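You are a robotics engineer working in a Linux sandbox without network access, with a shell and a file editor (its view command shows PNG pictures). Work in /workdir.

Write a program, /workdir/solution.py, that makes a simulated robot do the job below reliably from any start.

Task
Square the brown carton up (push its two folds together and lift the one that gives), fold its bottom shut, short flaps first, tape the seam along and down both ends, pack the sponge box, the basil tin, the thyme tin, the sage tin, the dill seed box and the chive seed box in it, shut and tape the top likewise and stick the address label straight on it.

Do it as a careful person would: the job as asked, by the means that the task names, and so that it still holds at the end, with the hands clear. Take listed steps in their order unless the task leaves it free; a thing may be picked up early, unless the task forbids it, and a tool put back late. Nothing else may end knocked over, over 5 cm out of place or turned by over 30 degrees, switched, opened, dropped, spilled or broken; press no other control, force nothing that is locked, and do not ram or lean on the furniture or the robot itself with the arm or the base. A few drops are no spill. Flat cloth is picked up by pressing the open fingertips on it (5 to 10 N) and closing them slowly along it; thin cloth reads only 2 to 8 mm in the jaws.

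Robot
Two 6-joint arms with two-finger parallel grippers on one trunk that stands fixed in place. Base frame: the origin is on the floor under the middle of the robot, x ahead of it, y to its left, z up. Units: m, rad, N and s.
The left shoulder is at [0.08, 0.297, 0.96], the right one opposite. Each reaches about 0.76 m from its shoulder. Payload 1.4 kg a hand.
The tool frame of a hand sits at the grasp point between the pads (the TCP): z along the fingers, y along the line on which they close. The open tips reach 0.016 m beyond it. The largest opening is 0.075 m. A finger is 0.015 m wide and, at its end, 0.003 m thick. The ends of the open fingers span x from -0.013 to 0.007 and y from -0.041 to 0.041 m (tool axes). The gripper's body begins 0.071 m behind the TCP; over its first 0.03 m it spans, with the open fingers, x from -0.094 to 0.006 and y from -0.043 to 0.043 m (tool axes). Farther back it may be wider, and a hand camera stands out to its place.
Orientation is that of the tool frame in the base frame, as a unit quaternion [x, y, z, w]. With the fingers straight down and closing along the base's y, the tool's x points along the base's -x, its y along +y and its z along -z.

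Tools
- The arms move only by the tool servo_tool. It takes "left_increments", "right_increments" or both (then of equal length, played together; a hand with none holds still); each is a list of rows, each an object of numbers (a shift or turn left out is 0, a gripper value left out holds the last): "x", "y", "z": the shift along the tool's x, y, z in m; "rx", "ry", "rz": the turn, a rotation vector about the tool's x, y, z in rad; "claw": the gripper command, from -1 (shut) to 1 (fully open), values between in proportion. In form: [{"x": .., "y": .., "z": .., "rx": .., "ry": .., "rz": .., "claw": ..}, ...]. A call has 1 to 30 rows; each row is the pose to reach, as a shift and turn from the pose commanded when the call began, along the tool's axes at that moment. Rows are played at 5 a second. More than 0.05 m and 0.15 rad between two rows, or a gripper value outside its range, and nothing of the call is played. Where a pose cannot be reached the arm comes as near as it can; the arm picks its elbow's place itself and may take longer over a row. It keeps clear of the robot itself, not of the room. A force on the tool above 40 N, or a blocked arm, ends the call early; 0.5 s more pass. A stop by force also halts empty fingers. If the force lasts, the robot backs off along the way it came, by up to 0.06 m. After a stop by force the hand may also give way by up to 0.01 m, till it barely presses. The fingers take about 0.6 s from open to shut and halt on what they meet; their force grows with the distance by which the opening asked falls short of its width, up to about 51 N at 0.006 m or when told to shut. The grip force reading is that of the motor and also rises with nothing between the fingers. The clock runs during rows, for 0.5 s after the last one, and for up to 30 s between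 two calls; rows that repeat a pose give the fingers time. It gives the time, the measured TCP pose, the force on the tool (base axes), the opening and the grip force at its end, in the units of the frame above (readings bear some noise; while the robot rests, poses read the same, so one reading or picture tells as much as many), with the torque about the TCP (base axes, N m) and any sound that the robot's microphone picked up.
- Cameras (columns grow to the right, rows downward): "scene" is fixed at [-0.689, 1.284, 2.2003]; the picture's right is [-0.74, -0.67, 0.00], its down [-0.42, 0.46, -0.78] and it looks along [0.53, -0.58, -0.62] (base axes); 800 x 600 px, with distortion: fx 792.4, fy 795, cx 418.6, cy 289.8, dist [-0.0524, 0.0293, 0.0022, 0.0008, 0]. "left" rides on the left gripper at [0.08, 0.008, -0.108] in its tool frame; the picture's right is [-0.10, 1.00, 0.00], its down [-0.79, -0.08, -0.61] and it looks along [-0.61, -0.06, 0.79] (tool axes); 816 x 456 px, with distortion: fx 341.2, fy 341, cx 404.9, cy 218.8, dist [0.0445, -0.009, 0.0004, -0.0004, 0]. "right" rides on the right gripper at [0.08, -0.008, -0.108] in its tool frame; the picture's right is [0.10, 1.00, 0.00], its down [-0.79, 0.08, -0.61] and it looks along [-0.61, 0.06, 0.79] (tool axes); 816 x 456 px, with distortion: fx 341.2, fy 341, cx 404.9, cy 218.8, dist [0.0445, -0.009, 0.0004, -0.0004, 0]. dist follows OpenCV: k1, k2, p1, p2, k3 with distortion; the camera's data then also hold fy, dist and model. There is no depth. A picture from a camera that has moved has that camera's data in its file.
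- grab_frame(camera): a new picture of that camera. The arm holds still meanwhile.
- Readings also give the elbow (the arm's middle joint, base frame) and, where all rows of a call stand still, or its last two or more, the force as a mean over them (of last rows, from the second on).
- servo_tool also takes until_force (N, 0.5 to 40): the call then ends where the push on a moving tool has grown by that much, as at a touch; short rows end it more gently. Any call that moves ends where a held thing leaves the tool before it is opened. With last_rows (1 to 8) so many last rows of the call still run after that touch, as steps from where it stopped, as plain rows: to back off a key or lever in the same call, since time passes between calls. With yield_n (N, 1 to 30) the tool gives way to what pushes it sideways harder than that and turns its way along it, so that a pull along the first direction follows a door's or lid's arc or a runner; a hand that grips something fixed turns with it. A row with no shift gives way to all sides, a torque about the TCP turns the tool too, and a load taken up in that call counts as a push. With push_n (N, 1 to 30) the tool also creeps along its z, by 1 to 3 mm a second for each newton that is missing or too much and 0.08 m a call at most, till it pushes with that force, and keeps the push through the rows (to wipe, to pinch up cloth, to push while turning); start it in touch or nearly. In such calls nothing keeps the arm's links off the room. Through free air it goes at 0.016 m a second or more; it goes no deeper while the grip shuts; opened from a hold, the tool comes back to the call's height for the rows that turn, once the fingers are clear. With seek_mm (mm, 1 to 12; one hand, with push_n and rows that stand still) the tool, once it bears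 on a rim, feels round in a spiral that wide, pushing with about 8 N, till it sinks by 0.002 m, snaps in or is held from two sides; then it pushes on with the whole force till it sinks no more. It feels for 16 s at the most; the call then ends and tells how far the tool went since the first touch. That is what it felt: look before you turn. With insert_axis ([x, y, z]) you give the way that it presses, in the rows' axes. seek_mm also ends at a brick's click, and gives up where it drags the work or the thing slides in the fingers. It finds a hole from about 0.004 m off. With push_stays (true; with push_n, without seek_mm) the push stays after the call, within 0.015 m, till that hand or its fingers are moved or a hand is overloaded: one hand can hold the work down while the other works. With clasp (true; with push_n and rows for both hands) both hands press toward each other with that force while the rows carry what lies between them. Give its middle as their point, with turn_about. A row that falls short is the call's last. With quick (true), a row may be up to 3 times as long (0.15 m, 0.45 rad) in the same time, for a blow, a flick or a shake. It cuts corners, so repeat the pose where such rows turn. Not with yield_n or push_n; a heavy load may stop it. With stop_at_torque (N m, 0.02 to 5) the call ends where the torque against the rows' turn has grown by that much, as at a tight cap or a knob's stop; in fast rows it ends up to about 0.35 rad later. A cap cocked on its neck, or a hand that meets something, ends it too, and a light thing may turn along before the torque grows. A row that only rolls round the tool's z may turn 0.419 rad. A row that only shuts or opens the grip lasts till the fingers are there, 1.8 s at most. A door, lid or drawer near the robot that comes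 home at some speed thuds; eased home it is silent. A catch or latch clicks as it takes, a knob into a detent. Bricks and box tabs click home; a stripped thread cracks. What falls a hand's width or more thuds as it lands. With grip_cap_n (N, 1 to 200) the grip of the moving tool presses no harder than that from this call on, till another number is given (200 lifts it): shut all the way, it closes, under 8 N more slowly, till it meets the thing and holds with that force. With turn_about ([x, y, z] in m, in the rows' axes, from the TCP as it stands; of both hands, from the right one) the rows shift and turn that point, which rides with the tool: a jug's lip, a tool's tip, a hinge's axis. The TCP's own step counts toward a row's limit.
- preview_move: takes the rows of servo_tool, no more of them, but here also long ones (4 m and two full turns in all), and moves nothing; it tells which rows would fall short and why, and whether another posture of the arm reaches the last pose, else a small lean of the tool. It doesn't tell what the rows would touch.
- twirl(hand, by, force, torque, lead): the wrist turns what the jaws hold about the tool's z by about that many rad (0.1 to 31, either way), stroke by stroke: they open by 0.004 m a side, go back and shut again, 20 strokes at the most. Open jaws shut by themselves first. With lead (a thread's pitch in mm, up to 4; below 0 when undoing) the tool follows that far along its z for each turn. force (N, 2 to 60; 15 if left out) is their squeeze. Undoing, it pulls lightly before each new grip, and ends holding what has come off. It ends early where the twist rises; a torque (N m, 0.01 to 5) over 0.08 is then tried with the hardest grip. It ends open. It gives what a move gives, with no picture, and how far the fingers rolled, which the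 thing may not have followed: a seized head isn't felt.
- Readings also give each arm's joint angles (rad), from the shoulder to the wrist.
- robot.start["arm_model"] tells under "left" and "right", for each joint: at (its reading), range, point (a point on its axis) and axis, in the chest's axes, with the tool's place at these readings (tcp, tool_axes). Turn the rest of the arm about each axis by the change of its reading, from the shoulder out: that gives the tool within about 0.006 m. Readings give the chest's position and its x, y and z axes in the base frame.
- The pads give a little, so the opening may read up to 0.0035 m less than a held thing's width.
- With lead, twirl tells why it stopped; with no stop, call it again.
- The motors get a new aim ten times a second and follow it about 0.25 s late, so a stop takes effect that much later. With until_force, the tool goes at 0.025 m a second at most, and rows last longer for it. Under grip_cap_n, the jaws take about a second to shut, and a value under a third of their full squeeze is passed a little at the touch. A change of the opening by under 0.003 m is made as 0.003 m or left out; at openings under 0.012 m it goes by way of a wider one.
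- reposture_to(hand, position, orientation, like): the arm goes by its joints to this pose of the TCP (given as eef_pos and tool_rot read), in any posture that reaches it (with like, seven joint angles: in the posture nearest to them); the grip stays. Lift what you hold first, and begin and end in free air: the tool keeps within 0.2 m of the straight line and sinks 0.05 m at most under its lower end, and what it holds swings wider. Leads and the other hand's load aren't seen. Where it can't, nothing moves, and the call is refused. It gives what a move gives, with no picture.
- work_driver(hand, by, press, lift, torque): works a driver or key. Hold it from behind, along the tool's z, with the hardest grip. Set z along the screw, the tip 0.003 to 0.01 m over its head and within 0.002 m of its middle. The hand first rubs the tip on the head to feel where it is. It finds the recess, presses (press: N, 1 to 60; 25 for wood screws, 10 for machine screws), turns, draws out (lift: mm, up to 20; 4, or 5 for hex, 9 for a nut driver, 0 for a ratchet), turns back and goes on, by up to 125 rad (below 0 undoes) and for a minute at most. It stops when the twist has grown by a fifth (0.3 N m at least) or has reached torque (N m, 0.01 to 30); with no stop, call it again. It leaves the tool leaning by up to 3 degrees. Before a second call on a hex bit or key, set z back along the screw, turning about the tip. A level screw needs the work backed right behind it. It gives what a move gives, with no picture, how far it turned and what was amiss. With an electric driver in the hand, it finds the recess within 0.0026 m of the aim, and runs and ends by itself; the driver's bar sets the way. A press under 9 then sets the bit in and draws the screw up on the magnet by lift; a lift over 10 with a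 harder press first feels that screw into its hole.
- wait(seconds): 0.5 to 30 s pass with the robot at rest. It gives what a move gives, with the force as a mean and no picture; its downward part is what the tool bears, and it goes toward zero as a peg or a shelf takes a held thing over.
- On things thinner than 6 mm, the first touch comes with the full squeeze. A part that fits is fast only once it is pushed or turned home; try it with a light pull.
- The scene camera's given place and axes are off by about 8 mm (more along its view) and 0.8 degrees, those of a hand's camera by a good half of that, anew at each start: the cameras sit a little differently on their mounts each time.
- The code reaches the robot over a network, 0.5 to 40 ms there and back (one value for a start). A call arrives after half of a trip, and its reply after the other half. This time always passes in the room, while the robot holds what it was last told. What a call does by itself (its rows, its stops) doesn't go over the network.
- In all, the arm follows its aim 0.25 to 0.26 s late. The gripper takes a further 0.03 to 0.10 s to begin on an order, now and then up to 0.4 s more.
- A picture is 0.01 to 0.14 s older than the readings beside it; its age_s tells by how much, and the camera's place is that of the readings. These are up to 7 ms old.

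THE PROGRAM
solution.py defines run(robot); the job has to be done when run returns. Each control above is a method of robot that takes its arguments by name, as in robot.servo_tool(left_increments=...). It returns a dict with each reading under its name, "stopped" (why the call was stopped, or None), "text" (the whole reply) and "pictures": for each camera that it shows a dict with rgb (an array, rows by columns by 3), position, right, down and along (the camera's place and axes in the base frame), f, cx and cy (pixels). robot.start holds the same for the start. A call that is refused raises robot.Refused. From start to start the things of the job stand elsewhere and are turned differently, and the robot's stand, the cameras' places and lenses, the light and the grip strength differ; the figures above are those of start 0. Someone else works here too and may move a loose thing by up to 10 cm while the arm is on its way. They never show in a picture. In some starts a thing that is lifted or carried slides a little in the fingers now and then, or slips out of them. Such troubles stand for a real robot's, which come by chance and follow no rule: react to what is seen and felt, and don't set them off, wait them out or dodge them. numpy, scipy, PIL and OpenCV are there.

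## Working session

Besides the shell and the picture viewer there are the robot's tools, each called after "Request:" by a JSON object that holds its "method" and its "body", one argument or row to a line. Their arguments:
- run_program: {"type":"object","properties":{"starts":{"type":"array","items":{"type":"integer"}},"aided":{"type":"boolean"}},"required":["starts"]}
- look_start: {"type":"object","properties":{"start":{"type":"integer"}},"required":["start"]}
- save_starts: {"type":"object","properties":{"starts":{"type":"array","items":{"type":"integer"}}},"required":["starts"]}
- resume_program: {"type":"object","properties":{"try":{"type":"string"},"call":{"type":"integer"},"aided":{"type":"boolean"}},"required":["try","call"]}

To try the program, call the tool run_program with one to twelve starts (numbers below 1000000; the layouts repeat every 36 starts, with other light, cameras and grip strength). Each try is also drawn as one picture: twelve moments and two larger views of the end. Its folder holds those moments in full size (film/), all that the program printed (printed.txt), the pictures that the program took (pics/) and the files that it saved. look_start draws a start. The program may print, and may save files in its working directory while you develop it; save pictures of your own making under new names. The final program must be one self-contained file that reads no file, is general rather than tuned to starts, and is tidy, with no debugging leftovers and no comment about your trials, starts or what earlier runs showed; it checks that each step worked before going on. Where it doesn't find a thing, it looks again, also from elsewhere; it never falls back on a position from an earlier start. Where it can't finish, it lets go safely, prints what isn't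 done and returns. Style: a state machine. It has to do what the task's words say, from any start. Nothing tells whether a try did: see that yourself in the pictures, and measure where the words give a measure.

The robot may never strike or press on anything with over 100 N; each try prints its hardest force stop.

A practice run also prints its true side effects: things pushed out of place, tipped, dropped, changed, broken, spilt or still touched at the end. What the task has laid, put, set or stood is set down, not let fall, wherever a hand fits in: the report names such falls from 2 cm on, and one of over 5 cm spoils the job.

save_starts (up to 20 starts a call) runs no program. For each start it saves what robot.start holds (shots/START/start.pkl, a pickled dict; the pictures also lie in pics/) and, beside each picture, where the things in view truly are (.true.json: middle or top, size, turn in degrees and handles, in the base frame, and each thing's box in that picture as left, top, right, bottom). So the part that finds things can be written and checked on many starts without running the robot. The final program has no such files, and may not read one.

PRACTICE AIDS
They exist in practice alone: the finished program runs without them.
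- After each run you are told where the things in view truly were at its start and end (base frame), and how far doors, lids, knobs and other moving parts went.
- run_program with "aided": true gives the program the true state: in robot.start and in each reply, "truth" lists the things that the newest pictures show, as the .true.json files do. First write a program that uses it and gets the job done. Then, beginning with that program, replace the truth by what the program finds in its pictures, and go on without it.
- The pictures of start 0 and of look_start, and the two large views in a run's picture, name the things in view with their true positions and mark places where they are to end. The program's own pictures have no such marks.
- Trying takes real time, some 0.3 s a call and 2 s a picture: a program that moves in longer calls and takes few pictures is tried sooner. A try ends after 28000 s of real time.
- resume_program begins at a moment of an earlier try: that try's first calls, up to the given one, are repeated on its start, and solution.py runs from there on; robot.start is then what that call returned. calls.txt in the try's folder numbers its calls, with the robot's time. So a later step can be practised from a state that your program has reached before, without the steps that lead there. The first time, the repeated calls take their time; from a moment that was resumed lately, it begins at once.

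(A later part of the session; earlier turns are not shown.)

```bash
cd /workdir; cat src/e_things.py src/e_zmodels.py
```

```text
# ------------------------------------------------------------------ the things on the table

WALL, END = 0.0785, 0.1135  # half the carton's outer width and length
BOARD, FLAP, HEIGHT = 0.0035, 0.075, 0.1
BOTTOM_UP, UPRIGHT = TABLE + 0.176, TABLE + 0.103  # heights of the upper crease
TRAY_TOP = TABLE + 0.009
TRAY = vec(0.095, 0.135, 0.0045)

GUN_HEIGHT, HANDLE_WIDTH = TABLE + 0.038, 0.022
ROLLER, GUN_CENTRE, GUN_WEIGHT = vec(0.141, -0.05, 0), vec(0.035, 0, -0.005), vec(0, 0, 2.9)
GUN_SHAPE = np.r_[balls(grid(np.linspace(-0.137, -0.02, 6), [-0.017], [0]), 0.017),
                  balls([(0.04 + 0.03 * np.cos(a), 0.012 + 0.03 * np.sin(a), 0) for a in rad(range(0, 360, 45))], 0.027),
                  balls(grid((0.1, 0.125), [-0.04], [0]), 0.027)]
LABEL = vec(0.057, 0.038, 0)
LABEL_ON_FEEDER = pose((-0.005, -0.137, 0.046))  # from the tape gun's place
LABEL_PLACE = pose((-0.036, 0, 0.003), Rz(np.pi / 2))  # from the middle of the carton's top


@dataclass(eq=False)
class Ware:
    """One of the goods: its size, with y where the jaws close, its place on the tray, and where it goes in the carton."""
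    name: str
    size: np.ndarray
    on_tray: tuple
    across: float
    along: float
    base: float = 0.0

    @property
    def round(self):
        return self.size[0] == self.size[1]


# The goods lie near the carton's middle, where they leave the short flaps room to be folded well in.
TIN = vec(0.05, 0.05, 0.032)
WARES = [Ware('sponge box', vec(0.08, 0.052, 0.042), (-0.047, 0.082), -0.008, 0.005),
         Ware('basil tin', TIN, (0.05, -0.088), 0.04, 0.033),
         Ware('thyme tin', TIN, (0.05, 0), 0.04, -0.032),
         Ware('sage tin', TIN, (0.05, 0.088), -0.04, 0, base=0.041),
         Ware('dill seed box', vec(0.06, 0.042, 0.024), (-0.047, -0.09), 0.04, 0, base=0.03),
         Ware('chive seed box', vec(0.042, 0.06, 0.024), (-0.047, -0.008), 0.035, 0, base=0.054)]


def standing_at(x, y, yaw, z=TABLE):
    return pose((x, y, z), Rz(yaw))


def on_table(T):
    return standing_at(T[0, 3], T[1, 3], yaw_of(T))


def gun_boxes(T):
    return {'gun roll': (T @ pose((0.04, 0.012, 0)), vec(0.05, 0.05, 0.029)),
            'gun nose': (T @ pose((0.11, -0.035, 0)), vec(0.045, 0.03, 0.029)),
            'gun handle': (T @ pose((-0.08, -0.017, 0)), vec(0.073, 0.013, 0.018))}


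class Lie(Enum):
    """How the carton rests on the table."""
    TUBE = 'on a long wall, open at both ends'
    BOTTOM_UP = 'bottom up'
    ON_SIDE = 'on a long wall, with its bottom shut'
    UPRIGHT = 'upright'


@dataclass
class Carton:
    """The carton's place on the table, how far it is opened, and how far its upper flaps are folded in."""
    place: np.ndarray
    lie: Lie = Lie.TUBE
    opening: float = rad(2)
    flaps: np.ndarray = field(default_factory=lambda: np.zeros(4))  # far, left, near, right

    @property
    def crease(self):
        return raised(self.place, (BOTTOM_UP if self.lie is Lie.BOTTOM_UP else UPRIGHT) - TABLE)

    @property
    def bounds(self):
        """The lowest and highest corner of a box round it, in the frame of its place."""
        reach = HEIGHT / 2 + FLAP
        if self.lie is Lie.TUBE:
            over, up = 0.152 * np.cos(self.opening), 0.152 * np.sin(self.opening)
            return vec(-reach, -END - max(over, 0), 0), vec(reach, END - min(over, 0), up + 2 * BOARD)
        if self.lie is Lie.ON_SIDE:
            return vec(-reach, -END, 0), vec(HEIGHT / 2 + BOARD, END, 2 * WALL)
        return vec(-WALL, -END, 0), vec(WALL, END, self.crease[2, 3] - TABLE + max(FLAP * np.cos(self.flaps.min()), BOARD))


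class Bench:
    """What is known of the things on the table, kept as the rig's obstacles."""

    def __init__(self, rig):
        self.obstacles = rig.obstacles
        self.marks = np.zeros((0, 2))
        self.station = self.gun = self.carton = None
        self.wares = {}

    def stands_on_table(self, T, half):
        self.marks = np.r_[self.marks, apply(T, corners(half))[:, :2]]

    def on_the_table(self, points):
        """How far points lie inside the part of the table that things were seen to stand on."""
        planes = ConvexHull(self.marks).equations
        return -(points[:, :2] @ planes[:, :2].T + planes[:, 2]).max()

    def set_poster(self, foot):
        self.obstacles['poster'] = foot @ pose(R=Ry(rad(30))) @ pose((0.1, 0, 0.15)), vec(0.1, 0.215, 0.155)
        self.stands_on_table(foot, (0, 0.21, 0))

    def set_tray(self, T):
        self.obstacles['tray'] = raised(on_table(T), TRAY[2]), TRAY
        self.stands_on_table(T, TRAY)

    def set_station(self, T):
        """T is the tape gun's own place, on a board that it shares with the label feeder."""
        self.station = T
        board = T @ pose((0, -0.068, -0.0335)), vec(0.165, 0.135, 0.0045)
        edge = apply(board[0], corners(board[1]))[:, 1].min()
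        self.obstacles.update({'board': board, 'feeder': (T @ pose((0.008, -0.137, 0.01)), vec(0.075, 0.06, 0.039)),
                               'wall': (pose((0.5, edge - 0.235, 1.2)), vec(1, 0.2, 1))})
        self.stands_on_table(*board)

    def set_gun(self, T):
        self.gun = T
        self.forget('gun')
        if T is not None:
            self.obstacles.update(gun_boxes(T))

    def set_ware(self, ware, T):
        self.wares[ware.name] = T
        self.forget(ware.name)
        if T is not None:
            self.obstacles[ware.name] = T, ware.size / 2

    def set_carton(self, carton):
        self.carton = carton
        low, high = carton.bounds
        self.obstacles['carton'] = carton.place @ pose((low + high) / 2), (high - low) / 2

    def forget(self, prefix):
        for name in [name for name in self.obstacles if name.startswith(prefix)]:
            del self.obstacles[name]


# ------------------------------------------------------------------ fitting shapes to pictures
# A shape is a list of convex solids and their poses, in a frame that stands on the table.

class Solid:
    """An upright prism: the planes of its faces, and points along its edges with the step from one to the next."""

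    def __init__(self, outline, half_height):
        low, high = (np.c_[outline, np.full(len(outline), z)] for z in (-half_height, half_height))
        self.planes = np.unique(ConvexHull(np.r_[low, high]).equations.round(6), axis=0)
        points, steps = [], []
        for a, b in zip(np.r_[low, high, low], np.r_[np.roll(low, 1, 0), np.roll(high, 1, 0), high]):
            count = round(norm(b - a) / 0.008)
            points += [a + (b - a) * (k + 0.5) / count for k in range(count)]
            steps += [(b - a) / max(count, 1)] * count
        self.points, self.steps = np.array(points), np.array(steps)


@functools.lru_cache(maxsize=None)
def block(x, y, z):
    return Solid(vec((-x, -y), (x, -y), (x, y), (-x, y)), z)


@functools.lru_cache(maxsize=None)
def drum(radius, z):
    angles = np.linspace(0, 2 * np.pi, min(32, int(radius / 0.0008)), endpoint=False)
    return Solid(radius * np.c_[np.cos(angles), np.sin(angles)], z)


def first_hits(shape, eye, rays):
    """At which multiple of its length each ray meets the shape or the table, and the surface's normal there."""
    depth, normals = np.where(rays[:, 2] < 0, (TABLE - 0.001 - eye[2]) / np.minimum(rays[:, 2], -1e-9), 1e9), np.tile(Z, (len(rays), 1))
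    for solid, T in shape:
        faces = solid.planes[:, :3] @ T[:3, :3].T
        toward = rays @ faces.T
        crossing = -(faces @ (eye - T[:3, 3]) + solid.planes[:, 3]) / np.where(toward == 0, 1e-12, toward)
        entries = np.where(toward < 0, crossing, -np.inf)
        entry = entries.max(1)
        hit = (entry > 0) & (entry < depth) & (entry < np.where(toward < 0, np.inf, crossing).min(1))
        depth[hit], normals[hit] = entry[hit], faces[entries[hit].argmax(1)]
    return depth, normals


def edge_points(shape):
    """Points on the edges of a shape, and the next point after each."""
    return np.concatenate([apply(T, [solid.points, solid.points + solid.steps]) for solid, T in shape], axis=1)


def showing(shape, points, view):
    """Which of these edge points a view shows as an edge."""
    eye = view.pose[:3, 3]
    rays = points[0] - eye
    length, aside = norm(rays, axis=1), np.cross(rays, points[1] - points[0])
    aside *= (1.2 / view.lens[0, 0] * length / (norm(aside, axis=1) + 1e-12))[:, None]
    seen = np.flatnonzero((1 - first_hits(shape, eye, rays)[0]) * length < 0.001)
    both = rays[seen] + aside[seen], rays[seen] - aside[seen]
    (depth, normals), (depth2, normals2) = (first_hits(shape, eye, side) for side in both)
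    step = ((both[0] * depth[:, None] - both[1] * depth2[:, None]) * normals).sum(1)
    return seen[((normals * normals2).sum(1) < 0.9) | (np.abs(step) > 0.002)]


def in_picture(view, points):
    """Edge points' pixels, their edges' normals and direction numbers, and the length that each stands for."""
    pixels, ahead = view.project(points)
    along = ahead - pixels
    angle = np.arctan2(along[..., 0], -along[..., 1])
    return (pixels, np.stack([np.cos(angle), np.sin(angle)], -1), np.rint(angle * BINS / np.pi).astype(int) % BINS,
            np.minimum(norm(along, axis=-1), 12))


def lookup(maps, directions, pixels):
    column, row = (np.clip(np.rint(pixels[..., k]), 0, maps.shape[-1 - k] - 1).astype(int) for k in (0, 1))
    return maps[directions, row, column]


class Fit:
    """A model, which is a function from values to a shape, laid over some views."""

    def __init__(self, model, values, views, only=slice(None)):
        self.model, self.values, self.views, self.only = model, np.array(values, float), views, only
        shape = model(self.values)
        self.points = edge_points(shape[only])
        self.seen = [showing(shape, self.points, view) for view in views]

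    def support(self, points=None, width=1.3):
        """How many pixels of the model's edges the pictures bear out."""
        total, points = 0, self.points if points is None else points
        for view, seen in zip(self.views, self.seen):
            pixels, _, directions, lengths = in_picture(view, points[..., seen, :])
            total += (lookup(view.evidence(width), directions, pixels) * lengths).sum(-1) / 100
        return total

    def score(self):
        return self.support()

    def extent(self):
        """How many pixels of the model's edges are in sight."""
        sights = [in_picture(view, self.points[:, seen]) for view, seen in zip(self.views, self.seen)]
        return sum(lookup(view.free[None], 0, sight[0]) @ sight[3] for view, sight in zip(self.views, sights))

    @property
    def share(self):
        return self.score / (self.extent + 50)

    def at(self, values):
        return Fit(self.model, values, self.views)

    def swept(self, reach, turn, count):
        """The likeliest places within reach for a model whose first values are x, y and yaw."""
        pivot = self.points[0].mean(0) * (1, 1, 0)
        size = norm((self.points[0] - pivot)[:, :2], axis=1).max()
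        steps = [step * np.arange(-(span // step), span // step + 1) for span, step in ((reach, 0.007), (reach, 0.007), (turn, 0.01 / size))]
        shifts = grid(steps[0], steps[1], [0])
        few = copy.copy(self)
        used = np.unique(np.concatenate([seen[::3] for seen in self.seen]))
        few.seen = [np.flatnonzero(np.isin(used, seen[::3])) for seen in self.seen]
        turned = [(self.points[:, None, used] - pivot) @ Rz(a).T + pivot for a in steps[2]]
        scores = np.stack([few.support(points + shifts[:, None], 4) for points in turned], -1).reshape(tuple(map(len, steps)))
        peaks = np.argwhere(scores == maximum_filter(scores, 3))
        fits = []
        for i, j, k in peaks[np.argsort(-scores[tuple(peaks.T)])[:count]]:
            place = Rz(steps[2][k]) @ (vec(*self.values[:2], 0) - pivot) + pivot
            fits.append(self.at([place[0] + steps[0][i], place[1] + steps[1][j], self.values[2] + steps[2][k], *self.values[3:]]))
        return fits

    def scanned(self, index, choices, only=slice(None)):
        """The fit with the best of these choices for one of its values, which moves only these solids."""
        ways = [np.r_[self.values[:index], choice, self.values[index + 1:]] for choice in choices]
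        return self.at(max(ways, key=lambda values: Fit(self.model, values, self.views, only).support(width=2)))

    def polished(self, sizes, reaches=(7, 4, 3, 2)):
        """Draw the model's edges onto the nearest ones in the pictures; sizes tell how unsure the values are."""
        fit, sizes = self, np.array(sizes, float)
        for reach in reaches:
            moved = np.array([edge_points(self.model(fit.values + 0.01 * change))[0] for change in np.diag(sizes)])
            offsets, slopes, misses, weights = np.arange(-reach, reach + 0.1, 0.5), [], [], []
            for view, seen in zip(fit.views, fit.seen):
                pixels, normals, directions, lengths = in_picture(view, fit.points[:, seen])
                distance = lookup(view.edge_distance, directions[:, None], pixels[:, None] + offsets[:, None] * normals[:, None])
                pull = (distance <= 2) * np.exp(-2 * (offsets / reach) ** 2)
                pull = pull * (np.abs(offsets - offsets[pull.argmax(1)][:, None]) <= 1)
                misses.append(pull @ offsets / (pull.sum(1) + 1e-9))
                weights.append(lengths / 30 * pull.any(1))
                slopes.append(((view.project(moved[:, seen]) - pixels) * normals).sum(-1).T / 0.01)
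            slopes, misses, weights = map(np.concatenate, (slopes, misses, weights))
            change = np.zeros(len(sizes))
            for _ in range(5):
                weighted = slopes.T * weights / (1 + ((misses - slopes @ change) * 3 / reach) ** 2)
                change = np.linalg.solve(weighted @ slopes + np.eye(len(sizes)), weighted @ misses)
            fit = fit.at(fit.values + change * sizes)
        return fit


def best(fits):
    return max(fits, key=lambda fit: fit.score)


# The carton's body has z along its walls toward its bottom; its turn about y, and its middle's height, in each lie.
LIES = {Lie.TUBE: (-90, None), Lie.BOTTOM_UP: (0, 0.126), Lie.ON_SIDE: (90, WALL), Lie.UPRIGHT: (180, 0.0525)}


def carton_shape(lie, values):
    """The four upper flaps, the walls and the other flaps, from x, y, yaw, the opening and the upper flaps' angles."""
    turn, height = LIES[lie]
    over = (WALL - BOARD) * vec(np.sin(values[3]), -np.cos(values[3]), 0)
    body = standing_at(*values[:3]) @ pose((0, over[1], BOARD + over[0]) if lie is Lie.TUBE else Z * height, Ry(rad(turn)))
    along = Y * (END - BOARD)
    ring = [over - along, over + along, along - over, -along - over]
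    upper, others = [], []
    for k in (2, 1, 0, 3) if lie is Lie.UPRIGHT else range(4):
        a, b, short = ring[k], ring[(k + 1) % 4], k % 2
        wall = body @ pose((a + b) / 2, Rz(np.arctan2(*(b - a)[1::-1]) - np.pi / 2)) @ pose(X * BOARD / 2)
        half = (WALL if short else END) - BOARD
        others.append((block(BOARD / 2, half, 0.0505 - short * BOARD), wall))
        for top in (False, True):
            is_upper = top == (lie is Lie.UPRIGHT)
            shut = not top and lie in (Lie.ON_SIDE, Lie.UPRIGHT)
            angle = np.pi / 2 if shut else values[4 + len(upper)] if is_upper else 0
            hinge = wall @ pose(R=Rx(np.pi * top)) @ pose(Z * (0.0505 - short * BOARD), Ry(-angle))
            (upper if is_upper else others).append((block(BOARD / 2, half - 0.002, FLAP / 2), hinge @ pose(Z * FLAP / 2)))
    return upper + others
```

```bash
cd /workdir; cat src/f_eyes.py dev2/over.py dev2/data.py
```

```text
# ------------------------------------------------------------------ looking

# Where anything may be until the table has been seen.
UNSEEN = {'unseen things': (pose((0.65, 0, TABLE)), vec(0.42, 0.8, 0.1)),
          'unseen poster': (pose((0.8, 0.05, TABLE), Ry(rad(30))), vec(0.2, 0.42, 0.5)),
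          'unseen wall': (pose((0.5, -0.68, 1.2)), vec(1, 0.2, 1))}
REST = {LEFT: pose((0.29, 0.46, 0.99), Rz(0.4) @ DOWN), RIGHT: pose((0.33, -0.33, 0.98), DOWN)}


class Eyes:
    """Takes the hands' cameras to where they can see a thing, and tells the bench where it is."""

    def __init__(self, rig, bench):
        self.rig, self.bench = rig, bench

    def snap(self, hand):
        rig = self.rig
        picture = rig.picture(hand)
        return View(picture, hand, rig.joints(hand), rig.errors[hand], rig.width(hand), rig.parts(OTHER[hand]))

    def vantage(self, hand, centre, distance, azimuth, elevation):
        """A free pose in which the hand's camera sees a point from about this far, this side and this high."""
        rig, back = self.rig, inv(camera_mount(hand))
        other, now = rig.standing(OTHER[hand]), inverse(hand, rig.aim[hand])[0]
        changes = grid(rad(range(-75, 76, 15)), rad(range(-24, 25, 12)), (-0.15, 0, 0.15), rad(range(-75, 76, 25)))
        found = []
        for cost, (turn, rise, far, roll) in sorted(zip(norm(changes * (1, 1.3, 2, 0.4), axis=1), changes.tolist())):
            if found and cost > min(found)[0]:
                break
            R = Rz(azimuth + turn) @ Ry(-elevation - rise)
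            T = pose(centre + R[:, 0] * distance * (1 + far), axes(-R[:, 0], R[:, 1]) @ Rz(roll) @ Rx(-0.15)) @ back
            q, margin = inverse(hand, rig.told(hand, T)) if inverse(hand, T)[1] > 0 else (None, 0)
            if margin > 0.06 and rig.clearance(hand, q, JAW, other=other) > 0.035:
                found.append((cost + 0.5 * norm((q - now) * LEVERS), len(found), T))
        return min(found)[2] if found else None

    def look(self, centre, distance, ways):
        """Pictures of a point by {hand: (azimuth, elevation)}, with the azimuth counted toward the hand's side."""
        for hand, (azimuth, elevation) in ways.items():
            T = self.vantage(hand, centre, distance, SIDE[hand] * rad(azimuth), rad(elevation))
            if T is not None:
                self.rig.travel(hand, T, JAW, dwell=2)
        return [self.snap(hand) for hand in ways]

    def tour(self, hand, count):
        """Pictures of the leaflet behind the work, from postures as different as there is room for."""
        rig, postures, views = self.rig, [], []
        other, mount = rig.standing(OTHER[hand]), camera_mount(hand)
        while len(postures) < count:
            place = rig.random.uniform((0.3, -0.12, 0.88), (0.55, 0.4, 1.1)) * (1, SIDE[hand], 1)
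            T = pose(place, rot(rig.random.normal(0, 0.5, 3)) @ Ry(-0.45) @ DOWN)
            (q, margin), C = inverse(hand, T), T @ mount
            if margin > 0.15 and unit((0.66, 0.05, 0.8) - C[:3, 3]) @ C[:3, 2] > 0.88 and rig.clearance(hand, q, other=other) > 0.05:
                postures.append(q)
        while postures:
            q = postures.pop(int(norm(postures - rig.joints(hand), axis=1).argmin()))
            with contextlib.suppress(Trouble):
                rig.travel(hand, forward(hand, q), dwell=2)
                views.append(self.snap(hand))
        return views

    def calibrate(self):
        """Look the table over with both hands and learn the arms' errors; gives the views of the table and the marks seen."""
        rig, table, views = self.rig, [], []
        rig.obstacles.update(UNSEEN)
        rig.travel(RIGHT, REST[RIGHT])
        for hand, side in SIDE.items():
            for across, azimuth, elevation in ((0.37, 180, 65), (0.37, 235, 50), (0.2, 180, 55), (0.02, 180, 62), (0.02, 125, 55)):
                table += self.look(vec(0.47, across * side, TABLE), 0.4, {hand: (azimuth, elevation)})
            views += self.tour(hand, 18)
            rig.travel(hand, REST[hand])
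        errors, marks, _ = adjust(table + views, find_tracks(table + views))
        rig.calibrate(errors)
        return table, views, marks
# ---- development overlay
import pickle,glob,time,os,sys,traceback
np.set_printoptions(precision=4, suppress=True, linewidth=200)
V=vec; SH=-1
class DevRig(Rig):
    keep=False
    def __init__(s,robot):
        s.truth={}; s.fresh={}; s.n=0; s.marks=[]; s.verbose=False; Rig.__init__(s,robot); s.note(robot.start); s.fake=type(robot).__name__=='Fake'
    def note(s,r):
        for t in r.get('truth') or []:
            s.truth[t['name']]=t
    def play(s,rows,*a,**k):
        where=[f for f in traceback.extract_stack() if f.name not in ('play','move','follow','work','travel','reach','grip','roll')][-1]
        m={h:min(s.margin(h,r[h]) for r in rows[::3]+rows[-1:]) for h in rows[0]}
        for h in m:
            if m[h]<-0.03 and s.fake: print('  limit',h,round(m[h],2),where.name,where.lineno)
        if s.fake:
            for h in rows[0]:
                g=min((s.gap(h,r[h]) for r in rows[::2]+rows[-1:]),key=lambda x:x[1])
                if g[1]<2: print('  gap',h,g,where.name,where.lineno)
        try: Rig.play(s,rows,*a,**k)
        finally:
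            s.note(s.reply); log(s,where)
        if 'left the tool' in (s.reply['stopped'] or ''): print('[slip',round(s.reply['clock']),where.name,end='] ')
        if s.reply.get('sound'): print('[sound',round(s.reply['clock']),s.reply['sound'],where.name,end='] ')
    def grip(s,h,opening,**k):
        Rig.grip(s,h,opening,**k); f=sys._getframe(1)
        if s.fake and opening==0 and f.f_code.co_name in ('take_gun','pick'):
            s.robot.w[h]=f.f_locals['ware'].size[1] if 'ware' in f.f_locals else 0.022; s.reply=s.robot.rep()
    def pic(s,c,tag=''):
        r=s.robot.grab_frame(camera=c); s.note(r); p=r['pictures'][c]
        if c in HANDS:
            C=s.at(c)@camera_mount(c,s.errors[c]); p=dict(p,position=C[:3,3],right=C[:3,0],down=C[:3,1],along=C[:3,2])
        p['hands']={h:(s.at(h),s.width(h)) for h in HANDS}; p['truth']=r.get('truth'); p['cam']=c; p['tag']=str(tag); s.n+=1; s.fresh={t['name']:t for t in r.get('truth') or []}
        s.keep and pickle.dump(p,open('shot%02d.pkl'%s.n,'wb')); return p
    def picture(s,h):
        if s.fake: return dict(rgb=np.zeros((4,4,3),np.uint8),f=341,fy=341,cx=400,cy=220,dist=[0]*5)
        r=s.robot.grab_frame(camera=h); s.note(r); s.fresh={t['name']:t for t in r.get('truth') or []}; return r['pictures'][h]
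    def gap(s,h,T,ignore=('carton','table','tray','gun','board')):
        sp=s.shape(h,inverse(h,T)[0]); d={n:s.gaps(sp,[b]).min() for n,b in s.obstacles.items() if not n.startswith(ignore) and not n.endswith(('tin','box'))}
        n=min(d,key=d.get); return n,round(d[n]*1e3)
def brief(truth):
    d={x['name']:x for x in truth or []}
    o=' '.join(n.replace('brown carton ','').replace(' flap','').replace(' bottom','B').replace(' top','T').replace(' wall','W').replace('front','f').replace('back','b').replace('left','l').replace('right','r')+'%.0f'%x['now'] for n,x in sorted(d.items()) if 'now' in x)
    for n in ('brown carton','green tape gun','address label'):
        c=d.get(n)
        if c: o+=f" |{n.split()[-1]} {c['centre']} {c['yaw']:.0f} {c['tilt']}"
    return o
def rolling(g):
    j=getattr(g,'job',None)
    if not j or j.hold is None or j.bench.carton.lie is Lie.TUBE: return ''
    B=j.bench.carton.crease; G=inv(B)@g.at(RIGHT)@inv(j.hold); p=apply(G,ROLLER)-(0,0,0.003)
    return f" R{(p*1e3).round().astype(int).tolist()}L{deg(np.arctan2(-G[1,0],-G[2,0])):.0f}f{(B[:3,:3].T@g.force(RIGHT)).round().astype(int).tolist()}".replace('F','f') if norm(p)<0.2 else ''
def log(g,where):
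    with open('log.txt','a') as f:
        r=g.reply; f.write(f"{r['clock']:.1f} {where.name}:{where.lineno} {brief(r.get('truth'))} "+' '.join(f"{h[0]}{(apply(g.at(h),FINGERTIP)*1e3).round().astype(int).tolist()}F{np.round(g.force(h)).astype(int).tolist()}w{g.width(h)*1e3:.0f}" for h in HANDS)+rolling(g)+(' STOP '+r['stopped'] if r['stopped'] else '')+''.join(re.findall(r'out of reach.*',r['text']))+'\n')
def lookat(h,eye,target,roll):
    f=unit(V(*target)-V(*eye)); return pose(eye,axes(f,np.cross(Z+1e-3*X,f))@Rz(roll))@inv(camera_mount(h))
def peek(g,h,eye,target,tag=''):
    other=g.standing(OTHER[h]); best=[]
    for a in np.arange(0,6.28,0.2):
        T=lookat(h,eye,target,a)@camera_mount(h)@pose(R=Rx(-0.3))@inv(camera_mount(h)); q,m=inverse(h,T)
        best.append((min(m-0.08,0)*3+min(g.clearance(h,q,other=other),0.04)*10-0.02*norm(q-inverse(h,g.aim[h])[0]),a,T))
    sc,a,T=max(best,key=lambda x:x[0]); g.travel(h,T); return g.pic(h,tag)
def frozen(v): return dict(png=cv2.imencode('.png',v.rgb)[1],hand=v.hand,q=v.q,opening=v.opening,other_arm=v.other_arm,lens=v.lens,dist=v.dist,pose=v.pose)
def plain(c): return c and (c.place,c.lie.name,c.opening,c.flaps)
def record(eyes,kind,views,**k):
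    g=eyes.rig
    if g.fake: return
    eyes.count=getattr(eyes,'count',0)+1; b=eyes.bench
    pickle.dump(dict(kind=kind,clock=g.reply['clock'],views=[frozen(v) for v in views],truth=g.truth,fresh=list(getattr(g,'fresh',{})),carton=plain(b.carton),gun=b.gun,station=b.station,at={h:g.at(h) for h in HANDS},errors=g.errors,**k),open('look%03d_%s.pkl'%(eyes.count,kind),'wb'))
class TruthEyes(Eyes):
    def round_carton(s,c):
        lo,hi=c.bounds; return s.look(apply(c.place,(lo+hi)/2),0.36,{h:(135+SIDE[h]*0.5*deg(yaw_of(c.place)),45) for h in HANDS})
    def find_label(s):
        L=s.bench.station@LABEL_ON_FEEDER
        if getattr(s,'stuck',0): return s.find_carton() and None
        v=s.look(L[:3,3],0.22,{RIGHT:(190,60)}); record(s,'label',v); s.stuck=1; return L
    def find_hanging_label(s,B):
        v=[s.snap(h) for h in HANDS]; record(s,'hanging',v,B=B); return pose()
    def fresh(s,name):
        if name not in s.rig.fresh: s.rig.pic('scene',name)
        return s.rig.truth.get(name)
    def find_carton(s,*guesses):
        old=(guesses or [s.bench.carton])[0]
        s.bench.set_carton(old); views=s.round_carton(old)
        if s.rig.fake: s.bench.set_carton(old); print(' at',old.lie.name,old.place[:2,3].round(3),deg(yaw_of(old.place)).round()); return old
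        s.fresh('brown carton'); t=s.rig.truth; c=t['brown carton']; now=lambda n,d=0: rad(t['brown carton '+n]['now']) if 'brown carton '+n in s.rig.fresh else d
        z,tilt=c['centre'][2],c['tilt']; opening=now('left wall',now('right wall',np.pi-now('back wall',np.pi-old.opening))); yaw=wrap(rad(c['yaw']+90),np.pi); P=standing_at(*c['centre'][:2],yaw)
        if tilt<20: new=Carton(P,Lie.TUBE,opening)
        elif tilt>160: new=Carton(P@pose((0,SH*0.0762*np.cos(opening),0)),Lie.ON_SIDE,opening)
        elif z>0.83: new=Carton(P@pose((0.0762,SH*0.0762*np.cos(opening),0)),Lie.BOTTOM_UP,opening,V(*[now(n+' bottom flap',d) for n,d in zip(('back','left','front','right'),old.flaps)]))
        else: new=Carton(P@pose((-0.0762,SH*0.0762*np.cos(opening),0)),Lie.UPRIGHT,opening,V(*[now(n+' top flap',d) for n,d in zip(('front','left','back','right'),old.flaps)]))
        if 0: print('  centre check',(apply(inv(new.place),(V(*c['centre'])+t['brown carton back wall']['centre'])/2)*1e3).round()[:2])
        g=s.rig; g.verbose and print(' seen',new.lie.name,new.place[:2,3].round(3),deg(yaw_of(new.place)).round(),'off',(apply(inv(old.place),new.place[:3,3])*1e3).round()[:2],'open',deg(opening).round(),deg(new.flaps).round())
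        s.bench.set_carton(new); record(s,'carton',views,guesses=[plain(c) for c in guesses or [old]]); return new
    def confirm_carton(s,hands): record(s,'confirm',[s.snap(h) for h in hands])
    def find_gun(s):
        if not s.rig.fake:
            v=[s.snap(RIGHT)]; t=s.fresh('green tape gun'); record(s,'gun',v)
            if t:
                G=standing_at(*t['centre'][:2],rad(t['yaw']),GUN_HEIGHT); 0 and print(' gun off',(apply(inv(s.bench.gun),G[:3,3])*1e3).round(),round(deg(apart(G,s.bench.gun)[1])),t['tilt']); s.bench.set_gun(G)
        return s.bench.gun
    def find_hold(s,H):
        if s.rig.fake: return H
        v=[s.snap(h) for h in HANDS]; t=s.fresh('green tape gun'); T=s.rig.at(RIGHT); record(s,'hold',v,hold=H)
        def res(x):
            G=T@inv(H)@pose((x[0],0,x[1]),Ry(x[2])); return np.r_[G[:3,3]-t['centre'],apply(G,(-0.093,-0.017,0))-t['handles'][0],0.06*(np.arccos(G[2,2])-rad(t['tilt']))]
        r=least_squares(res,np.zeros(3)); x=r.x; 0 and print('  hold',(x*(1e3,1e3,57.3)).round(1),'res',(r.fun*1e3).round(1))
        return H if norm(r.fun)>0.02 else inv(pose((x[0],0,x[1]),Ry(x[2])))@H
    def find_ware(s,ware):
        if not s.rig.fake:
            v=[s.snap(LEFT)]; t=s.fresh(ware.name); record(s,'ware',v,ware=ware.name,guess=s.bench.wares[ware.name]); s.bench.set_ware(ware,standing_at(*t['centre'][:2],rad(t['yaw']+90*(ware.name[0]=='c')),t['centre'][2]))
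        return s.bench.wares[ware.name]
def furnish(job,start):
    sys.path.insert(0,'/workdir/dev'); from lay import layout
    d=layout(start); b=job.bench; p=pickle.load(open('/workdir/dev/posters.pkl','rb'))[start]; b.set_poster(standing_at(*p))
    L=d.get('address label',dict(centre=[0.45,-0.5],yaw=-90)); b.set_station(standing_at(*L['centre'][:2],rad(L['yaw']+90),GUN_HEIGHT)@pose((0.005,0.137,0))); b.set_gun(b.station)
    W=[w for w in WARES if w.name in d]; A=V(*[w.on_tray for w in W]); P=V(*[d[w.name]['centre'][:2] for w in W]); a,q=A-A.mean(0),P-P.mean(0); yaw=np.arctan2((a[:,0]*q[:,1]-a[:,1]*q[:,0]).sum(),(a*q).sum())
    T=standing_at(*P.mean(0),yaw)@pose((*-A.mean(0),0)); b.set_tray(T)
    for w in WARES: t=d.get(w.name); b.set_ware(w,standing_at(*t['centre'][:2],rad(t['yaw']+90*(w.name[0]=='c')),t['centre'][2]) if t else T@pose((*w.on_tray,0.009+w.size[2]/2)))
    c=d.get('brown carton',dict(centre={5:[0.5,0.19],17:[0.42,0.06]}.get(start),yaw=-90)); b.set_carton(Carton(standing_at(*c['centre'][:2],rad(c['yaw']+90))))
    lo,hi=b.carton.bounds; b.stands_on_table(b.carton.place@pose((lo+hi)/2),(hi-lo)/2)
def begin(robot,start=13):
    g=DevRig(robot); b=Bench(g); job=Job(g,b,TruthEyes(g,b)); job.state=State.SQUARE; g.job=job
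    if g.fake: job.break_open=lambda *a:0
    if robot.start['clock']==0:
        t0=time.process_time()
        if g.fake: globals().update(find_tracks=lambda v:0,adjust=lambda v,t:(np.zeros((2,15)),0,0))
        table,views,marks=job.eyes.calibrate(); record(job.eyes,'survey',table+views,marks=marks); b.forget('unseen'); print('calibrated',round(g.reply['clock']),'cpu',round(time.process_time()-t0),'marks',np.shape(marks))
        if not g.fake: pickle.dump(g.errors,open(f'/workdir/dev2/err{start}.pkl','wb'))
    elif os.path.exists(f'/workdir/dev2/err{start}.pkl'): e=pickle.load(open(f'/workdir/dev2/err{start}.pkl','rb')); g.calibrate([e[h] for h in HANDS])
    else: g.calibrate(np.array(ERR[start]))
    furnish(job,start)
    g.fake and print('  park',apply(inv(b.station),apply(job.parking,(0.04,0.012,0)))[0].round(3),round(deg(yaw_of(inv(b.station)@job.parking))))
    if robot.start['clock']>0:
        for f in sorted(glob.glob(f'/workdir/runs/*_start{start}/marks.pkl'),reverse=True):
            m=[x for x in pickle.load(open(f,'rb')) if abs(x['clock']-robot.start['clock'])<2.5 and np.allclose(x['pos'],robot.start['right_eef_pos'],atol=1e-2)]
            if m:
                m=min(m,key=lambda x:abs(x['clock']-robot.start['clock'])); g.aim={h:g.true(h,m['told'][h]) for h in HANDS}; g.truth={**m['truth'],**g.truth}; print(' resumed',f[14:17],m['tag']); g.loads=m['loads']
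                if 'carton' in m:
                    b.set_carton(Carton(m['carton'][0],Lie[m['carton'][1]],*m['carton'][2:])); b.set_gun(m['gun']); job.hold=m['hold']; job.packed=[w for w in WARES if w.name in m['packed']]; job.state=State[m['state']]
                    for w in job.packed: b.forget(w.name)
                break
        else:
            f=sorted(glob.glob(f'/workdir/runs/*_start{start}/marks.pkl'))[-1]; m=[x for x in pickle.load(open(f,'rb')) if x['clock']<robot.start['clock']][-1]; g.truth={**m['truth'],**g.truth}
            b.set_carton(Carton(m['carton'][0],Lie[m['carton'][1]],*m['carton'][2:])); b.set_gun(m['gun']); job.packed=[w for w in WARES if w.name in m['packed']]; job.state=State[m['state']]
            for w in job.packed: b.forget(w.name)
            print('no mark',robot.start['clock'],robot.start['right_eef_pos'],glob.glob(f'/workdir/runs/*_start{start}/marks.pkl')[:0])
    return job
def mark(job,tag):
    g=job.rig; c=job.bench.carton
    g.marks.append(pickle.loads(pickle.dumps(dict(tag=tag,clock=g.reply['clock'],pos=g.reply['right_eef_pos'],told={h:g.told(h,g.aim[h]) for h in HANDS},truth=g.truth,loads=g.loads,carton=(c.place,c.lie.name,c.opening,c.flaps),gun=job.bench.gun,hold=job.hold,packed=[w.name for w in job.packed],state=job.state.name)))); pickle.dump(g.marks,open('marks.pkl','wb')); print(tag,round(g.reply['clock']),end='; ',flush=True)
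def drive(job,until,repeats=2):
    last=None; n=0
    for k in range(99):
        if job.state is not last: mark(job,job.state.name+str(k)); last=job.state; n=0
        job.attempt=int(np.ceil(n)); n+=1
        if job.state in until or n>repeats+{State.PACK:6,State.TURN:2,State.FOLD_SHORT:2}.get(job.state,1): return
        try: job.state=getattr(job,job.state.name.lower())()
        except Trouble as e:
            f=traceback.extract_tb(e.__traceback__); print('TROUBLE',round(job.rig.reply['clock']),e,[(x.name,x.lineno) for x in f[1:-2]]); job.recover(e); n-=0.5
def which(robot):
    if robot.start['clock']>0: return int(open('/workdir/dev2/start').read())
    for k in range(20):
        s=pickle.load(open(f'/workdir/shots/{k}/start.pkl','rb'))
        if all(np.allclose(s[h+'_eef_pos'],robot.start[h+'_eef_pos'],atol=1e-3) for h in HANDS) and (type(robot).__name__=='Fake' or np.allclose(s['pictures']['scene']['position'],robot.start['pictures']['scene']['position'],atol=1e-3)): return k
"""offline access to recorded looks"""
import sys,glob,pickle,os,importlib,time
os.environ.setdefault('OMP_NUM_THREADS','1'); os.environ.setdefault('OPENBLAS_NUM_THREADS','1')
sys.path.insert(0,'/workdir'); sys.path.insert(0,'/workdir/dev')
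src=''.join(open(f).read() for f in sorted(glob.glob('/workdir/src/[a-z]_*.py')))
open('/tmp/srcall.py','w').write(src); exec(compile(src,'/tmp/srcall.py','exec'),globals())
np.set_printoptions(precision=4,suppress=True,linewidth=200)
def thaw(d):
    v=View(dict(rgb=cv2.imdecode(d['png'],1),f=d['lens'][0,0],fy=d['lens'][1,1],cx=d['lens'][0,2],cy=d['lens'][1,2],dist=d['dist']),d['hand'],d['q'],np.zeros(15),d['opening'],d['other_arm']); v.pose=d['pose']; return v
def files(run,kind='*'): return sorted(glob.glob(f'/workdir/runs/{run}*/look*_{kind}.pkl'))
def load(f):
    d=pickle.load(open(f,'rb')); d['views']=[thaw(v) for v in d['views']]; d['name']=f.split('/')[-2].replace('start','')+':'+f.split('look')[-1][:3]; return d
def carton_of(c): return Carton(c[0],Lie[c[1]],c[2],c[3])
def bright(im,g=0.7): return (255*(im/255.)**g).astype('uint8')
def show(ims,cols=2,scale=1.0):
    ims=[cv2.resize(i,None,fx=scale,fy=scale,interpolation=cv2.INTER_AREA) for i in ims]; h=max(i.shape[0] for i in ims); w=max(i.shape[1] for i in ims); cols=min(cols,len(ims))
    W=np.zeros((h*((len(ims)+cols-1)//cols),w*cols,3),'uint8')
    for k,i in enumerate(ims): W[k//cols*h:k//cols*h+i.shape[0],k%cols*w:k%cols*w+i.shape[1]]=i if i.ndim==3 else i[...,None]
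    cv2.imwrite('/tmp/m.png',W[...,::-1])
def ortho(v,z=TABLE,x=(0.15,0.85),y=(-0.8,0.75),res=0.002):
    xs=np.arange(x[1],x[0],-res); ys=np.arange(y[1],y[0],-res); P=np.stack([*np.meshgrid(xs,ys,indexing='ij'),np.full((len(xs),len(ys)),z)],-1)
    return cv2.remap(v.rgb,v.project(P).astype('float32'),None,cv2.INTER_LINEAR)
def start_of(d): return int(d['name'].split('_')[1].split(':')[0])
def station_of(start):
    from lay import layout
    L=layout(start)['address label']; return standing_at(*L['centre'][:2],rad(L['yaw']+90),GUN_HEIGHT)@pose((0.005,0.137,0))
def cvals(c): return np.r_[c.place[:2,3],yaw_of(c.place),c.opening,c.flaps]
def overlay(fit,k,edges=False,crop=True,zoom=1):
    v=fit.views[k]; im=bright(v.rgb).copy(); im[~v.free]//=2
    if edges: im[v.edge_distance.min(0)==0]=(0,0,255)
    px,n,b,l=in_picture(v,fit.points[:,fit.seen[k]]); ev=lookup(v.evidence(1.3),b,px); ok=lookup(v.free[None],0,px)
    im=cv2.resize(im,None,fx=zoom,fy=zoom,interpolation=cv2.INTER_CUBIC)
    for p,e in zip(px[ok],ev[ok]): cv2.circle(im,tuple((((p+.5)*zoom-.5)*8).round().astype(int)),8,(0,255,0) if e>30 else (255,0,0),-1,cv2.LINE_AA,3)
    if crop and ok.any():
        lo=np.maximum(px[ok].min(0)*zoom-15,0).astype(int); hi=(px[ok].max(0)*zoom+15).astype(int); im=im[lo[1]:hi[1],lo[0]:hi[0]]
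    return np.ascontiguousarray(im)
SIZES=np.r_[0.01,0.01,0.05,0.03,[0.1]*4]
import hashlib,inspect
_sharp=sharp_edges; _key=hashlib.md5(src[src.index('def edge_filter'):src.index('class View')].encode()).hexdigest()[:6]; os.makedirs('/tmp/ec',exist_ok=True)
def sharp_edges(rgb):
    f='/tmp/ec/'+_key+hashlib.md5(rgb[::7,::7].tobytes()).hexdigest()[:16]+'.png'
    if not os.path.exists(f): cv2.imwrite(f+'t.png',sum(e.astype('uint16')<<k for k,e in enumerate(_sharp(rgb)))); os.rename(f+'t.png',f)
    m=cv2.imread(f,-1); return [(m>>k)&1>0 for k in range(BINS)]
def cfit(c,views): return Fit(functools.partial(carton_shape,c.lie),cvals(c),views)
def ware_truth(d,w):
    t=d['truth'].get(w.name); return t and standing_at(*t['centre'][:2],rad(t['yaw']+90*(w.name[0]=='c')),t['centre'][2])
def surveys():
    seen={}
    for r in ('082','084','085','086','088','091'):
        for f in files(r,'survey'): seen[f.split('start')[1].split('/')[0]+('' if r!='091' else 'b')]=f
    return list(seen.values())
```

```bash
cd /workdir; sed -n 1,280p src/h_job.py
```

```text
# ------------------------------------------------------------------ the job

class State(Enum):
    SURVEY = 'find the things'
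    SQUARE = 'square the carton up'
    STAND = 'stand it bottom up'
    FOLD_SHORT = 'fold the short flaps'
    FOLD_LONG = 'fold the long flaps'
    TAPE = 'tape the seam'
    TURN = 'turn the carton upright'
    PACK = 'pack the goods'
    RETURN_GUN = 'put the tape gun back'
    LABEL = 'stick the label on'
    DONE = 'done'


class Job:
    """Each state looks at the work and, unless it finds its step done, acts and comes round to look again."""

    def __init__(self, rig, bench, eyes):
        self.rig, self.bench, self.eyes = rig, bench, eyes
        self.attempt = 0
        self.hold = None
        self.packed = []
        self.squeeze, self.fold_height, self.spreads = 17, -0.0005, 0

    # ---- helpers

    def commands(self, frame, touches):
        return {hand: self.rig.poised(hand, frame @ T, frame[:3, :3] @ force) for hand, (T, force) in touches.items()}

    def work(self, frame, *touches, **options):
        self.rig.move(*(self.commands(frame, touch) for touch in touches), **options)

    def reach(self, frame, touches, opening=0.0):
        """Bring the hands through free air to these touches, and make sure that the carton is still there."""
        for hand, T in self.commands(frame, touches).items():
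            self.rig.travel(hand, T, opening)
        self.eyes.confirm_carton(touches)

    def room(self, hand, poses, ignore, enough=0.015):
        """How freely a hand can take these poses, up to what is enough."""
        joints = [inverse(hand, T) for T in poses]
        return min(min(enough, enough * margin / 0.15, self.rig.clearance(hand, q, 0.04, ignore)) for q, margin in joints)

    def parking(self):
        """The gun turned on its board so that the right hand can take it either way round."""
        def parked(back, turn):
            return self.bench.station @ pose((-back, 0.015, 0), Rz(rad(turn))) @ pose((-0.04, -0.012, 0))

        def worth(way):
            rooms = [self.room(RIGHT, [parked(*way) @ hold], ('gun', 'board', 'table', 'carton'), 0.03)
                     for hold in (TAPING_HOLD, *CARRYING_HOLDS)]
            return min(rooms[0], max(rooms[1:])) - 0.03 * abs(way[0] - 0.12) - 1e-4 * abs(way[1] - 60)

        return parked(*max(grid((0.12, 0.105, 0.09, 0.075), (50, 60, 70, 80)), key=worth))

    def expect(self, **changes):
        self.bench.set_carton(replace(self.bench.carton, **changes))

    def site(self, carton, yaws, touches, held=(), beyond=0.0):
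        """The best place for a carton, turned by one of the yaws, for these touches, with the gun held so and room beyond it."""
        rig, yaws = self.rig, rad(yaws)
        height = 0 if carton.lie is Lie.TUBE else carton.crease[2, 3] - TABLE
        low, high = carton.bounds[0], carton.bounds[1] + X * beyond
        outline = balls(np.unique(np.r_[grid(np.linspace(low[0], high[0], 7), (low[1], high[1]), (0.004, high[2])),
                                        grid((low[0], high[0]), np.linspace(low[1], high[1], 9), (0.004, high[2]))], axis=0))
        poses = [(hand, raised(T, height), NO_LOAD, len(touch) > 1 and hand == [*touch][-1])
                 for touch in touches for hand, (T, _) in touch.items()]
        poses += [(RIGHT, raised(G, height) @ TAPING_HOLD, carried(inv(TAPING_HOLD), GUN_SHAPE), True) for G in held]
        things = rig.around(('carton', 'table'))
        others = rig.around(('carton', 'table', 'gun')) if held else things
        things = things + list(gun_boxes(self.parking).values())

        def worth(place):
            ring = carried(place, outline)
            rooms = [rig.gaps(ring, things).min(), self.bench.on_the_table(ring) + 0.05]
            if min(rooms) < 0.002:
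                return min(rooms) - 1
            arms = {}
            for hand, T, load, paired in poses:
                q, margin = inverse(hand, place @ T)
                if margin < -0.4:
                    return margin
                arms[hand] = rig.shape(hand, q, 0.0)
                rooms += [0.1 * margin, rig.gaps(np.r_[arms[hand], carried(place @ T, load)], others).min()]
                if paired:
                    rooms.append(between(arms[LEFT], arms[RIGHT]) - 0.008 * (not held))
            rooms = np.minimum(rooms, 0.02)
            return rooms.min() + rooms.mean() - 0.01 * norm(apart(place, carton.place) * vec(1, 0.1))

        if min(yaws) - 0.1 < yaw_of(carton.place) < max(yaws) + 0.1:
            staying = worth(carton.place) + 0.008
        else:
            staying = -np.inf
        if staying > 0.04:
            return carton.place
        places = grid(np.arange(0.32, 0.58, 0.03), np.arange(-0.18, 0.23, 0.03), yaws)
        x, y, yaw = max(places, key=lambda place: worth(standing_at(*place)))
        best = max((standing_at(x + dx, y + dy, yaw) for dx, dy in grid(*[(-0.012, 0, 0.012)] * 2)), key=worth)
        return carton.place if staying >= worth(best) else best

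    def shove(self, goal):
        """Slide the standing carton between the fingertips to another place; false if it is there already."""
        carton = self.bench.carton
        if goal is carton.place:
            return False
        start, end = carton.crease, replace(carton, place=goal).crease
        self.reach(start, at_ends(0.025, height=0.005))
        self.work(start, at_ends(force=3), speed=0.04, dwell=1)
        self.rig.move(*(self.commands(blend(start, end, t), at_ends(force=3)) for t in np.linspace(0, 1, 7)[1:]),
                      speed=0.05, turn=0.25, dwell=2)
        self.expect(place=goal)
        self.work(end, at_ends(0.025, height=0.005), speed=0.05)
        return True

    def settle(self, yaws, touches, **needs):
        """Bring the standing carton to where these touches can be made; gives the frame of its upper crease."""
        if self.shove(self.site(self.bench.carton, yaws, touches, **needs)):
            self.eyes.find_carton()
        return self.bench.carton.crease

    def recover(self, trouble):
        """Come clear after a step that failed, lay down what is still held, and look at what became of the things."""
        rig, bench = self.rig, self.bench
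        if isinstance(trouble, Slipped) and self.hold is not None:
            G = rig.at(RIGHT) @ inv(self.hold)
            self.release_gun(standing_at(G[0, 3], G[1, 3], yaw_of(G), GUN_HEIGHT))
        for hand in HANDS:
            rig.back_off(hand)
        if self.hold is not None:
            self.park_gun()
        if bench.carton:
            self.eyes.find_carton()

    # ---- squaring and standing up

    def square(self):
        tube = self.eyes.find_carton()
        if tube.opening > rad(72):
            return State.STAND
        if tube.opening < rad(10):
            self.drag(self.site(tube, (-10, 0, 10), SQUARING))
        self.open_up(self.bench.carton)
        return State.SQUARE

    def drag(self, goal):
        start = self.bench.carton.place
        if goal is start:
            return
        self.reach(start, on_flat(0.04))
        self.work(start, on_flat(0.006), on_flat(0, 5), speed=0.06, dwell=2)
        self.rig.move(*(self.commands(blend(start, goal, t), on_flat(0, 5)) for t in (0.33, 0.67, 1)),
                      speed=0.04, turn=0.2, dwell=2)
        self.expect(place=goal)
        self.work(goal, on_flat(0.04))
        self.eyes.find_carton()

    def open_up(self, tube):
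        """Push the folds together, then lay the tube over the other way so that it springs back to square."""
        rig, C, start = self.rig, tube.place, tube.opening * (tube.opening > rad(10))
        goal = self.site(replace(tube, place=C @ pose(-0.12 * Y), opening=rad(150)), (-10, 0, 10), SQUARED)
        self.reach(C, at_folds(0, gap=0.012, height=0.05))
        self.work(C, {hand: (raised(T, -T[2, 3] - T[2, 2] * FINGERTIP[2]), -3 * Z) for hand, (T, _) in at_folds(0, gap=0.012).items()},
                  speed=0.04, dwell=2)
        table = {hand: rig.tip(hand)[2] - TABLE - 0.0007 + self.fold_height * (hand == RIGHT) for hand in HANDS}

        def folds(angle, force=0.0, gap=0.0, height=0.0):
            return {hand: (raised(T, table[hand]), push) for hand, (T, push) in at_folds(angle, force, gap, height).items()}

        self.work(C, folds(start, gap=0.012, height=0.002), folds(start, gap=0.002, height=0.001), speed=0.04, dwell=1)
        self.work(C, folds(start, gap=-0.003, height=0.0005), folds(start, 3, -0.003), folds(start, 5), speed=0.025, dwell=1)
        table[RIGHT] += 0.8 * (apply(C @ folds(start)[RIGHT][0], FINGERTIP) - rig.tip(RIGHT))[2]
        self.work(C, folds(start, 5), folds(start, 8), speed=0.025, dwell=1)
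        if not start:
            self.break_open(C, folds)
        easing = ((35, 14, 0), (45, 10, 0), (55, 7, 0.15), (65, 5, 0.4), (75, 3, 1))
        rig.move(*(self.commands(blend(C, goal, part), at_folds(rad(angle), force))
                   for angle, force, part in easing if rad(angle) > start), speed=0.04, turn=0.3, dwell=1)

        def over(angle, inward=0.0, down=0.0, gap=0.0):
            return {RIGHT: (at_folds(rad(angle), gap=gap, height=1.5 * gap - 0.002)[RIGHT][0], vec(0, inward, -down))}

        self.work(goal, over(88, 3, 3), over(88, 3, 10), speed=0.04, dwell=1)
        self.work(goal, *({LEFT: at_folds(0, gap=gap, height=height)[LEFT]} for gap, height in ((0.04, 0.04), (0.12, 0.12), (0.24, 0.2))))
        self.work(goal, over(100, 2, 9), over(112, 1, 7), over(125, 0, 5), over(140, 0, 4), over(150, 0, 3), speed=0.05, dwell=10)
        self.work(goal, *(over(angle, gap=0.003) for angle in (135, 120, 105, 90, 75)), over(75, gap=0.03), speed=0.06)
        self.expect(place=goal, opening=rad(85))

    def break_open(self, C, folds):
        """Squeeze the flat carton and lift one fold; if it gives, the fingertips come a little nearer to each other."""
        def span():
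            return norm(self.rig.tip(LEFT) - self.rig.tip(RIGHT))

        self.work(C, folds(rad(2.5), 12), folds(rad(3.5), 15), folds(rad(6), self.squeeze), speed=0.03, dwell=3)
        flat = span()
        if flat > 0.335:
            self.work(C, *(folds(rad(angle), self.squeeze) for angle in (11, 18)), folds(rad(26), 17), speed=0.04, dwell=2)
        if not 0.004 < flat - span() < 0.03:
            self.work(C, folds(rad(8), 11), folds(rad(3), 6), folds(0), at_folds(0, gap=0.012, height=0.01), speed=0.04)
            if flat > 0.335:
                self.squeeze, self.fold_height = min(self.squeeze + 3, 26), self.fold_height + 0.0005
            else:
                self.fold_height -= 0.001
            raise Trouble('the folds did not give')

    def stand(self):
        rig, carton = self.rig, self.bench.carton
        if carton.lie is Lie.BOTTOM_UP:
            return State.FOLD_SHORT
        lying = carton.place @ pose(-Y * 0.076 * np.cos(carton.opening))
        goal = self.site(replace(carton, lie=Lie.BOTTOM_UP), FOLDING_YAWS, FOLDING)

        def worth(way):
            reach, tip, pinch, turn = flipping(*way, lying, goal)
            return self.room(way[0], reach + tip + turn, ('carton',)) - 0.01 * way[1]

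        hand, slant = max(itertools.product(HANDS, rad((30, 45, 60))), key=worth)
        reach, tip, pinch, turn = flipping(hand, slant, lying, goal)
        rig.travel(OTHER[hand], REST[OTHER[hand]])
        rig.travel(hand, reach[0], 0.04)
        self.eyes.confirm_carton([hand])
        try:
            rig.follow(hand, reach[1], *tip, speed=0.05)
            rig.follow(hand, pinch, speed=0.03, opening={hand: 0}, dwell=3, grip_cap_n=200)
            rig.follow(hand, *turn, speed=0.08, dwell=1)
            rig.follow(hand, raised(turn[-1], -0.028), speed=0.03, dwell=1)
        finally:
            rig.grip(hand, 0.04)
            rig.follow(hand, rig.aim[hand] @ pose(-Z * 0.05))
            self.eyes.find_carton(Carton(goal, Lie.BOTTOM_UP, carton.opening), carton)
        return State.STAND

    # ---- folding

    def spread(self, B):
        """Bend the long flaps out a little: leaning in, they would bar the way of the short ones."""
        self.reach(B, spreading(-0.018, 0.04))
        self.work(B, spreading(-0.018), speed=0.05)
        self.work(B, spreading(0), spreading(min(0.009 + 0.002 * self.spreads, 0.015), force=3.5), speed=0.02, dwell=10)
        self.work(B, spreading(-0.015), spreading(-0.015, 0.04), speed=0.04)
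        self.spreads += 1
        self.eyes.find_carton()

    def fold_short(self):
        flaps = self.bench.carton.flaps
        if flaps[1::2].min() > rad(78):
            return State.FOLD_LONG
        B = self.settle(FOLDING_YAWS, FOLDING)
        if flaps[::2].max() > rad(3) or self.bench.carton.lie is Lie.UPRIGHT or self.attempt:
            self.spread(B)
            B = self.settle(FOLDING_YAWS, FOLDING)
        self.reach(B, on_short_flaps(0, gap=0.025))
        self.work(B, *(on_short_flaps(a, 4) for a in rad(np.linspace(0, 160, 17))), speed=0.06)
        self.rig.wait(8)
        self.work(B, *(on_short_flaps(a) for a in rad(np.linspace(160, 60, 11))), on_short_flaps(rad(60), gap=0.03), speed=0.06)
        self.expect(flaps=rad((0, 86, 0, 86)))
        self.eyes.find_carton()
        return State.FOLD_SHORT

    def fold_long(self):
        flaps = self.bench.carton.flaps
        if flaps[::2].min() > rad(40):
            return State.TAPE
        B = self.settle(FOLDING_YAWS, FOLDING)
        for hand in (RIGHT, LEFT):
            if flaps[2 if hand == RIGHT else 0] <= rad(40):
                self.fold_flap(B, hand, beside_folded=hand == LEFT or flaps[0] > rad(40))
        self.eyes.find_carton()
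        return State.FOLD_LONG

    def fold_flap(self, B, hand, beside_folded):
        """Fold one long flap down while the other hand keeps the carton from sliding."""
        other, stop = OTHER[hand], -0.015 if beside_folded else 0.035

        def folding(angle, pressed=True):
            radius = 0.061 - angle / 9000
            push = 4.4 * min(1, angle / 12) * vec(np.cos(rad(angle)), 0, -np.sin(rad(angle)) - 0.3) * pressed
            return {hand: on_long_flap(hand, rad(angle), radius, -8 * Z if angle == 90 and pressed else push),
```

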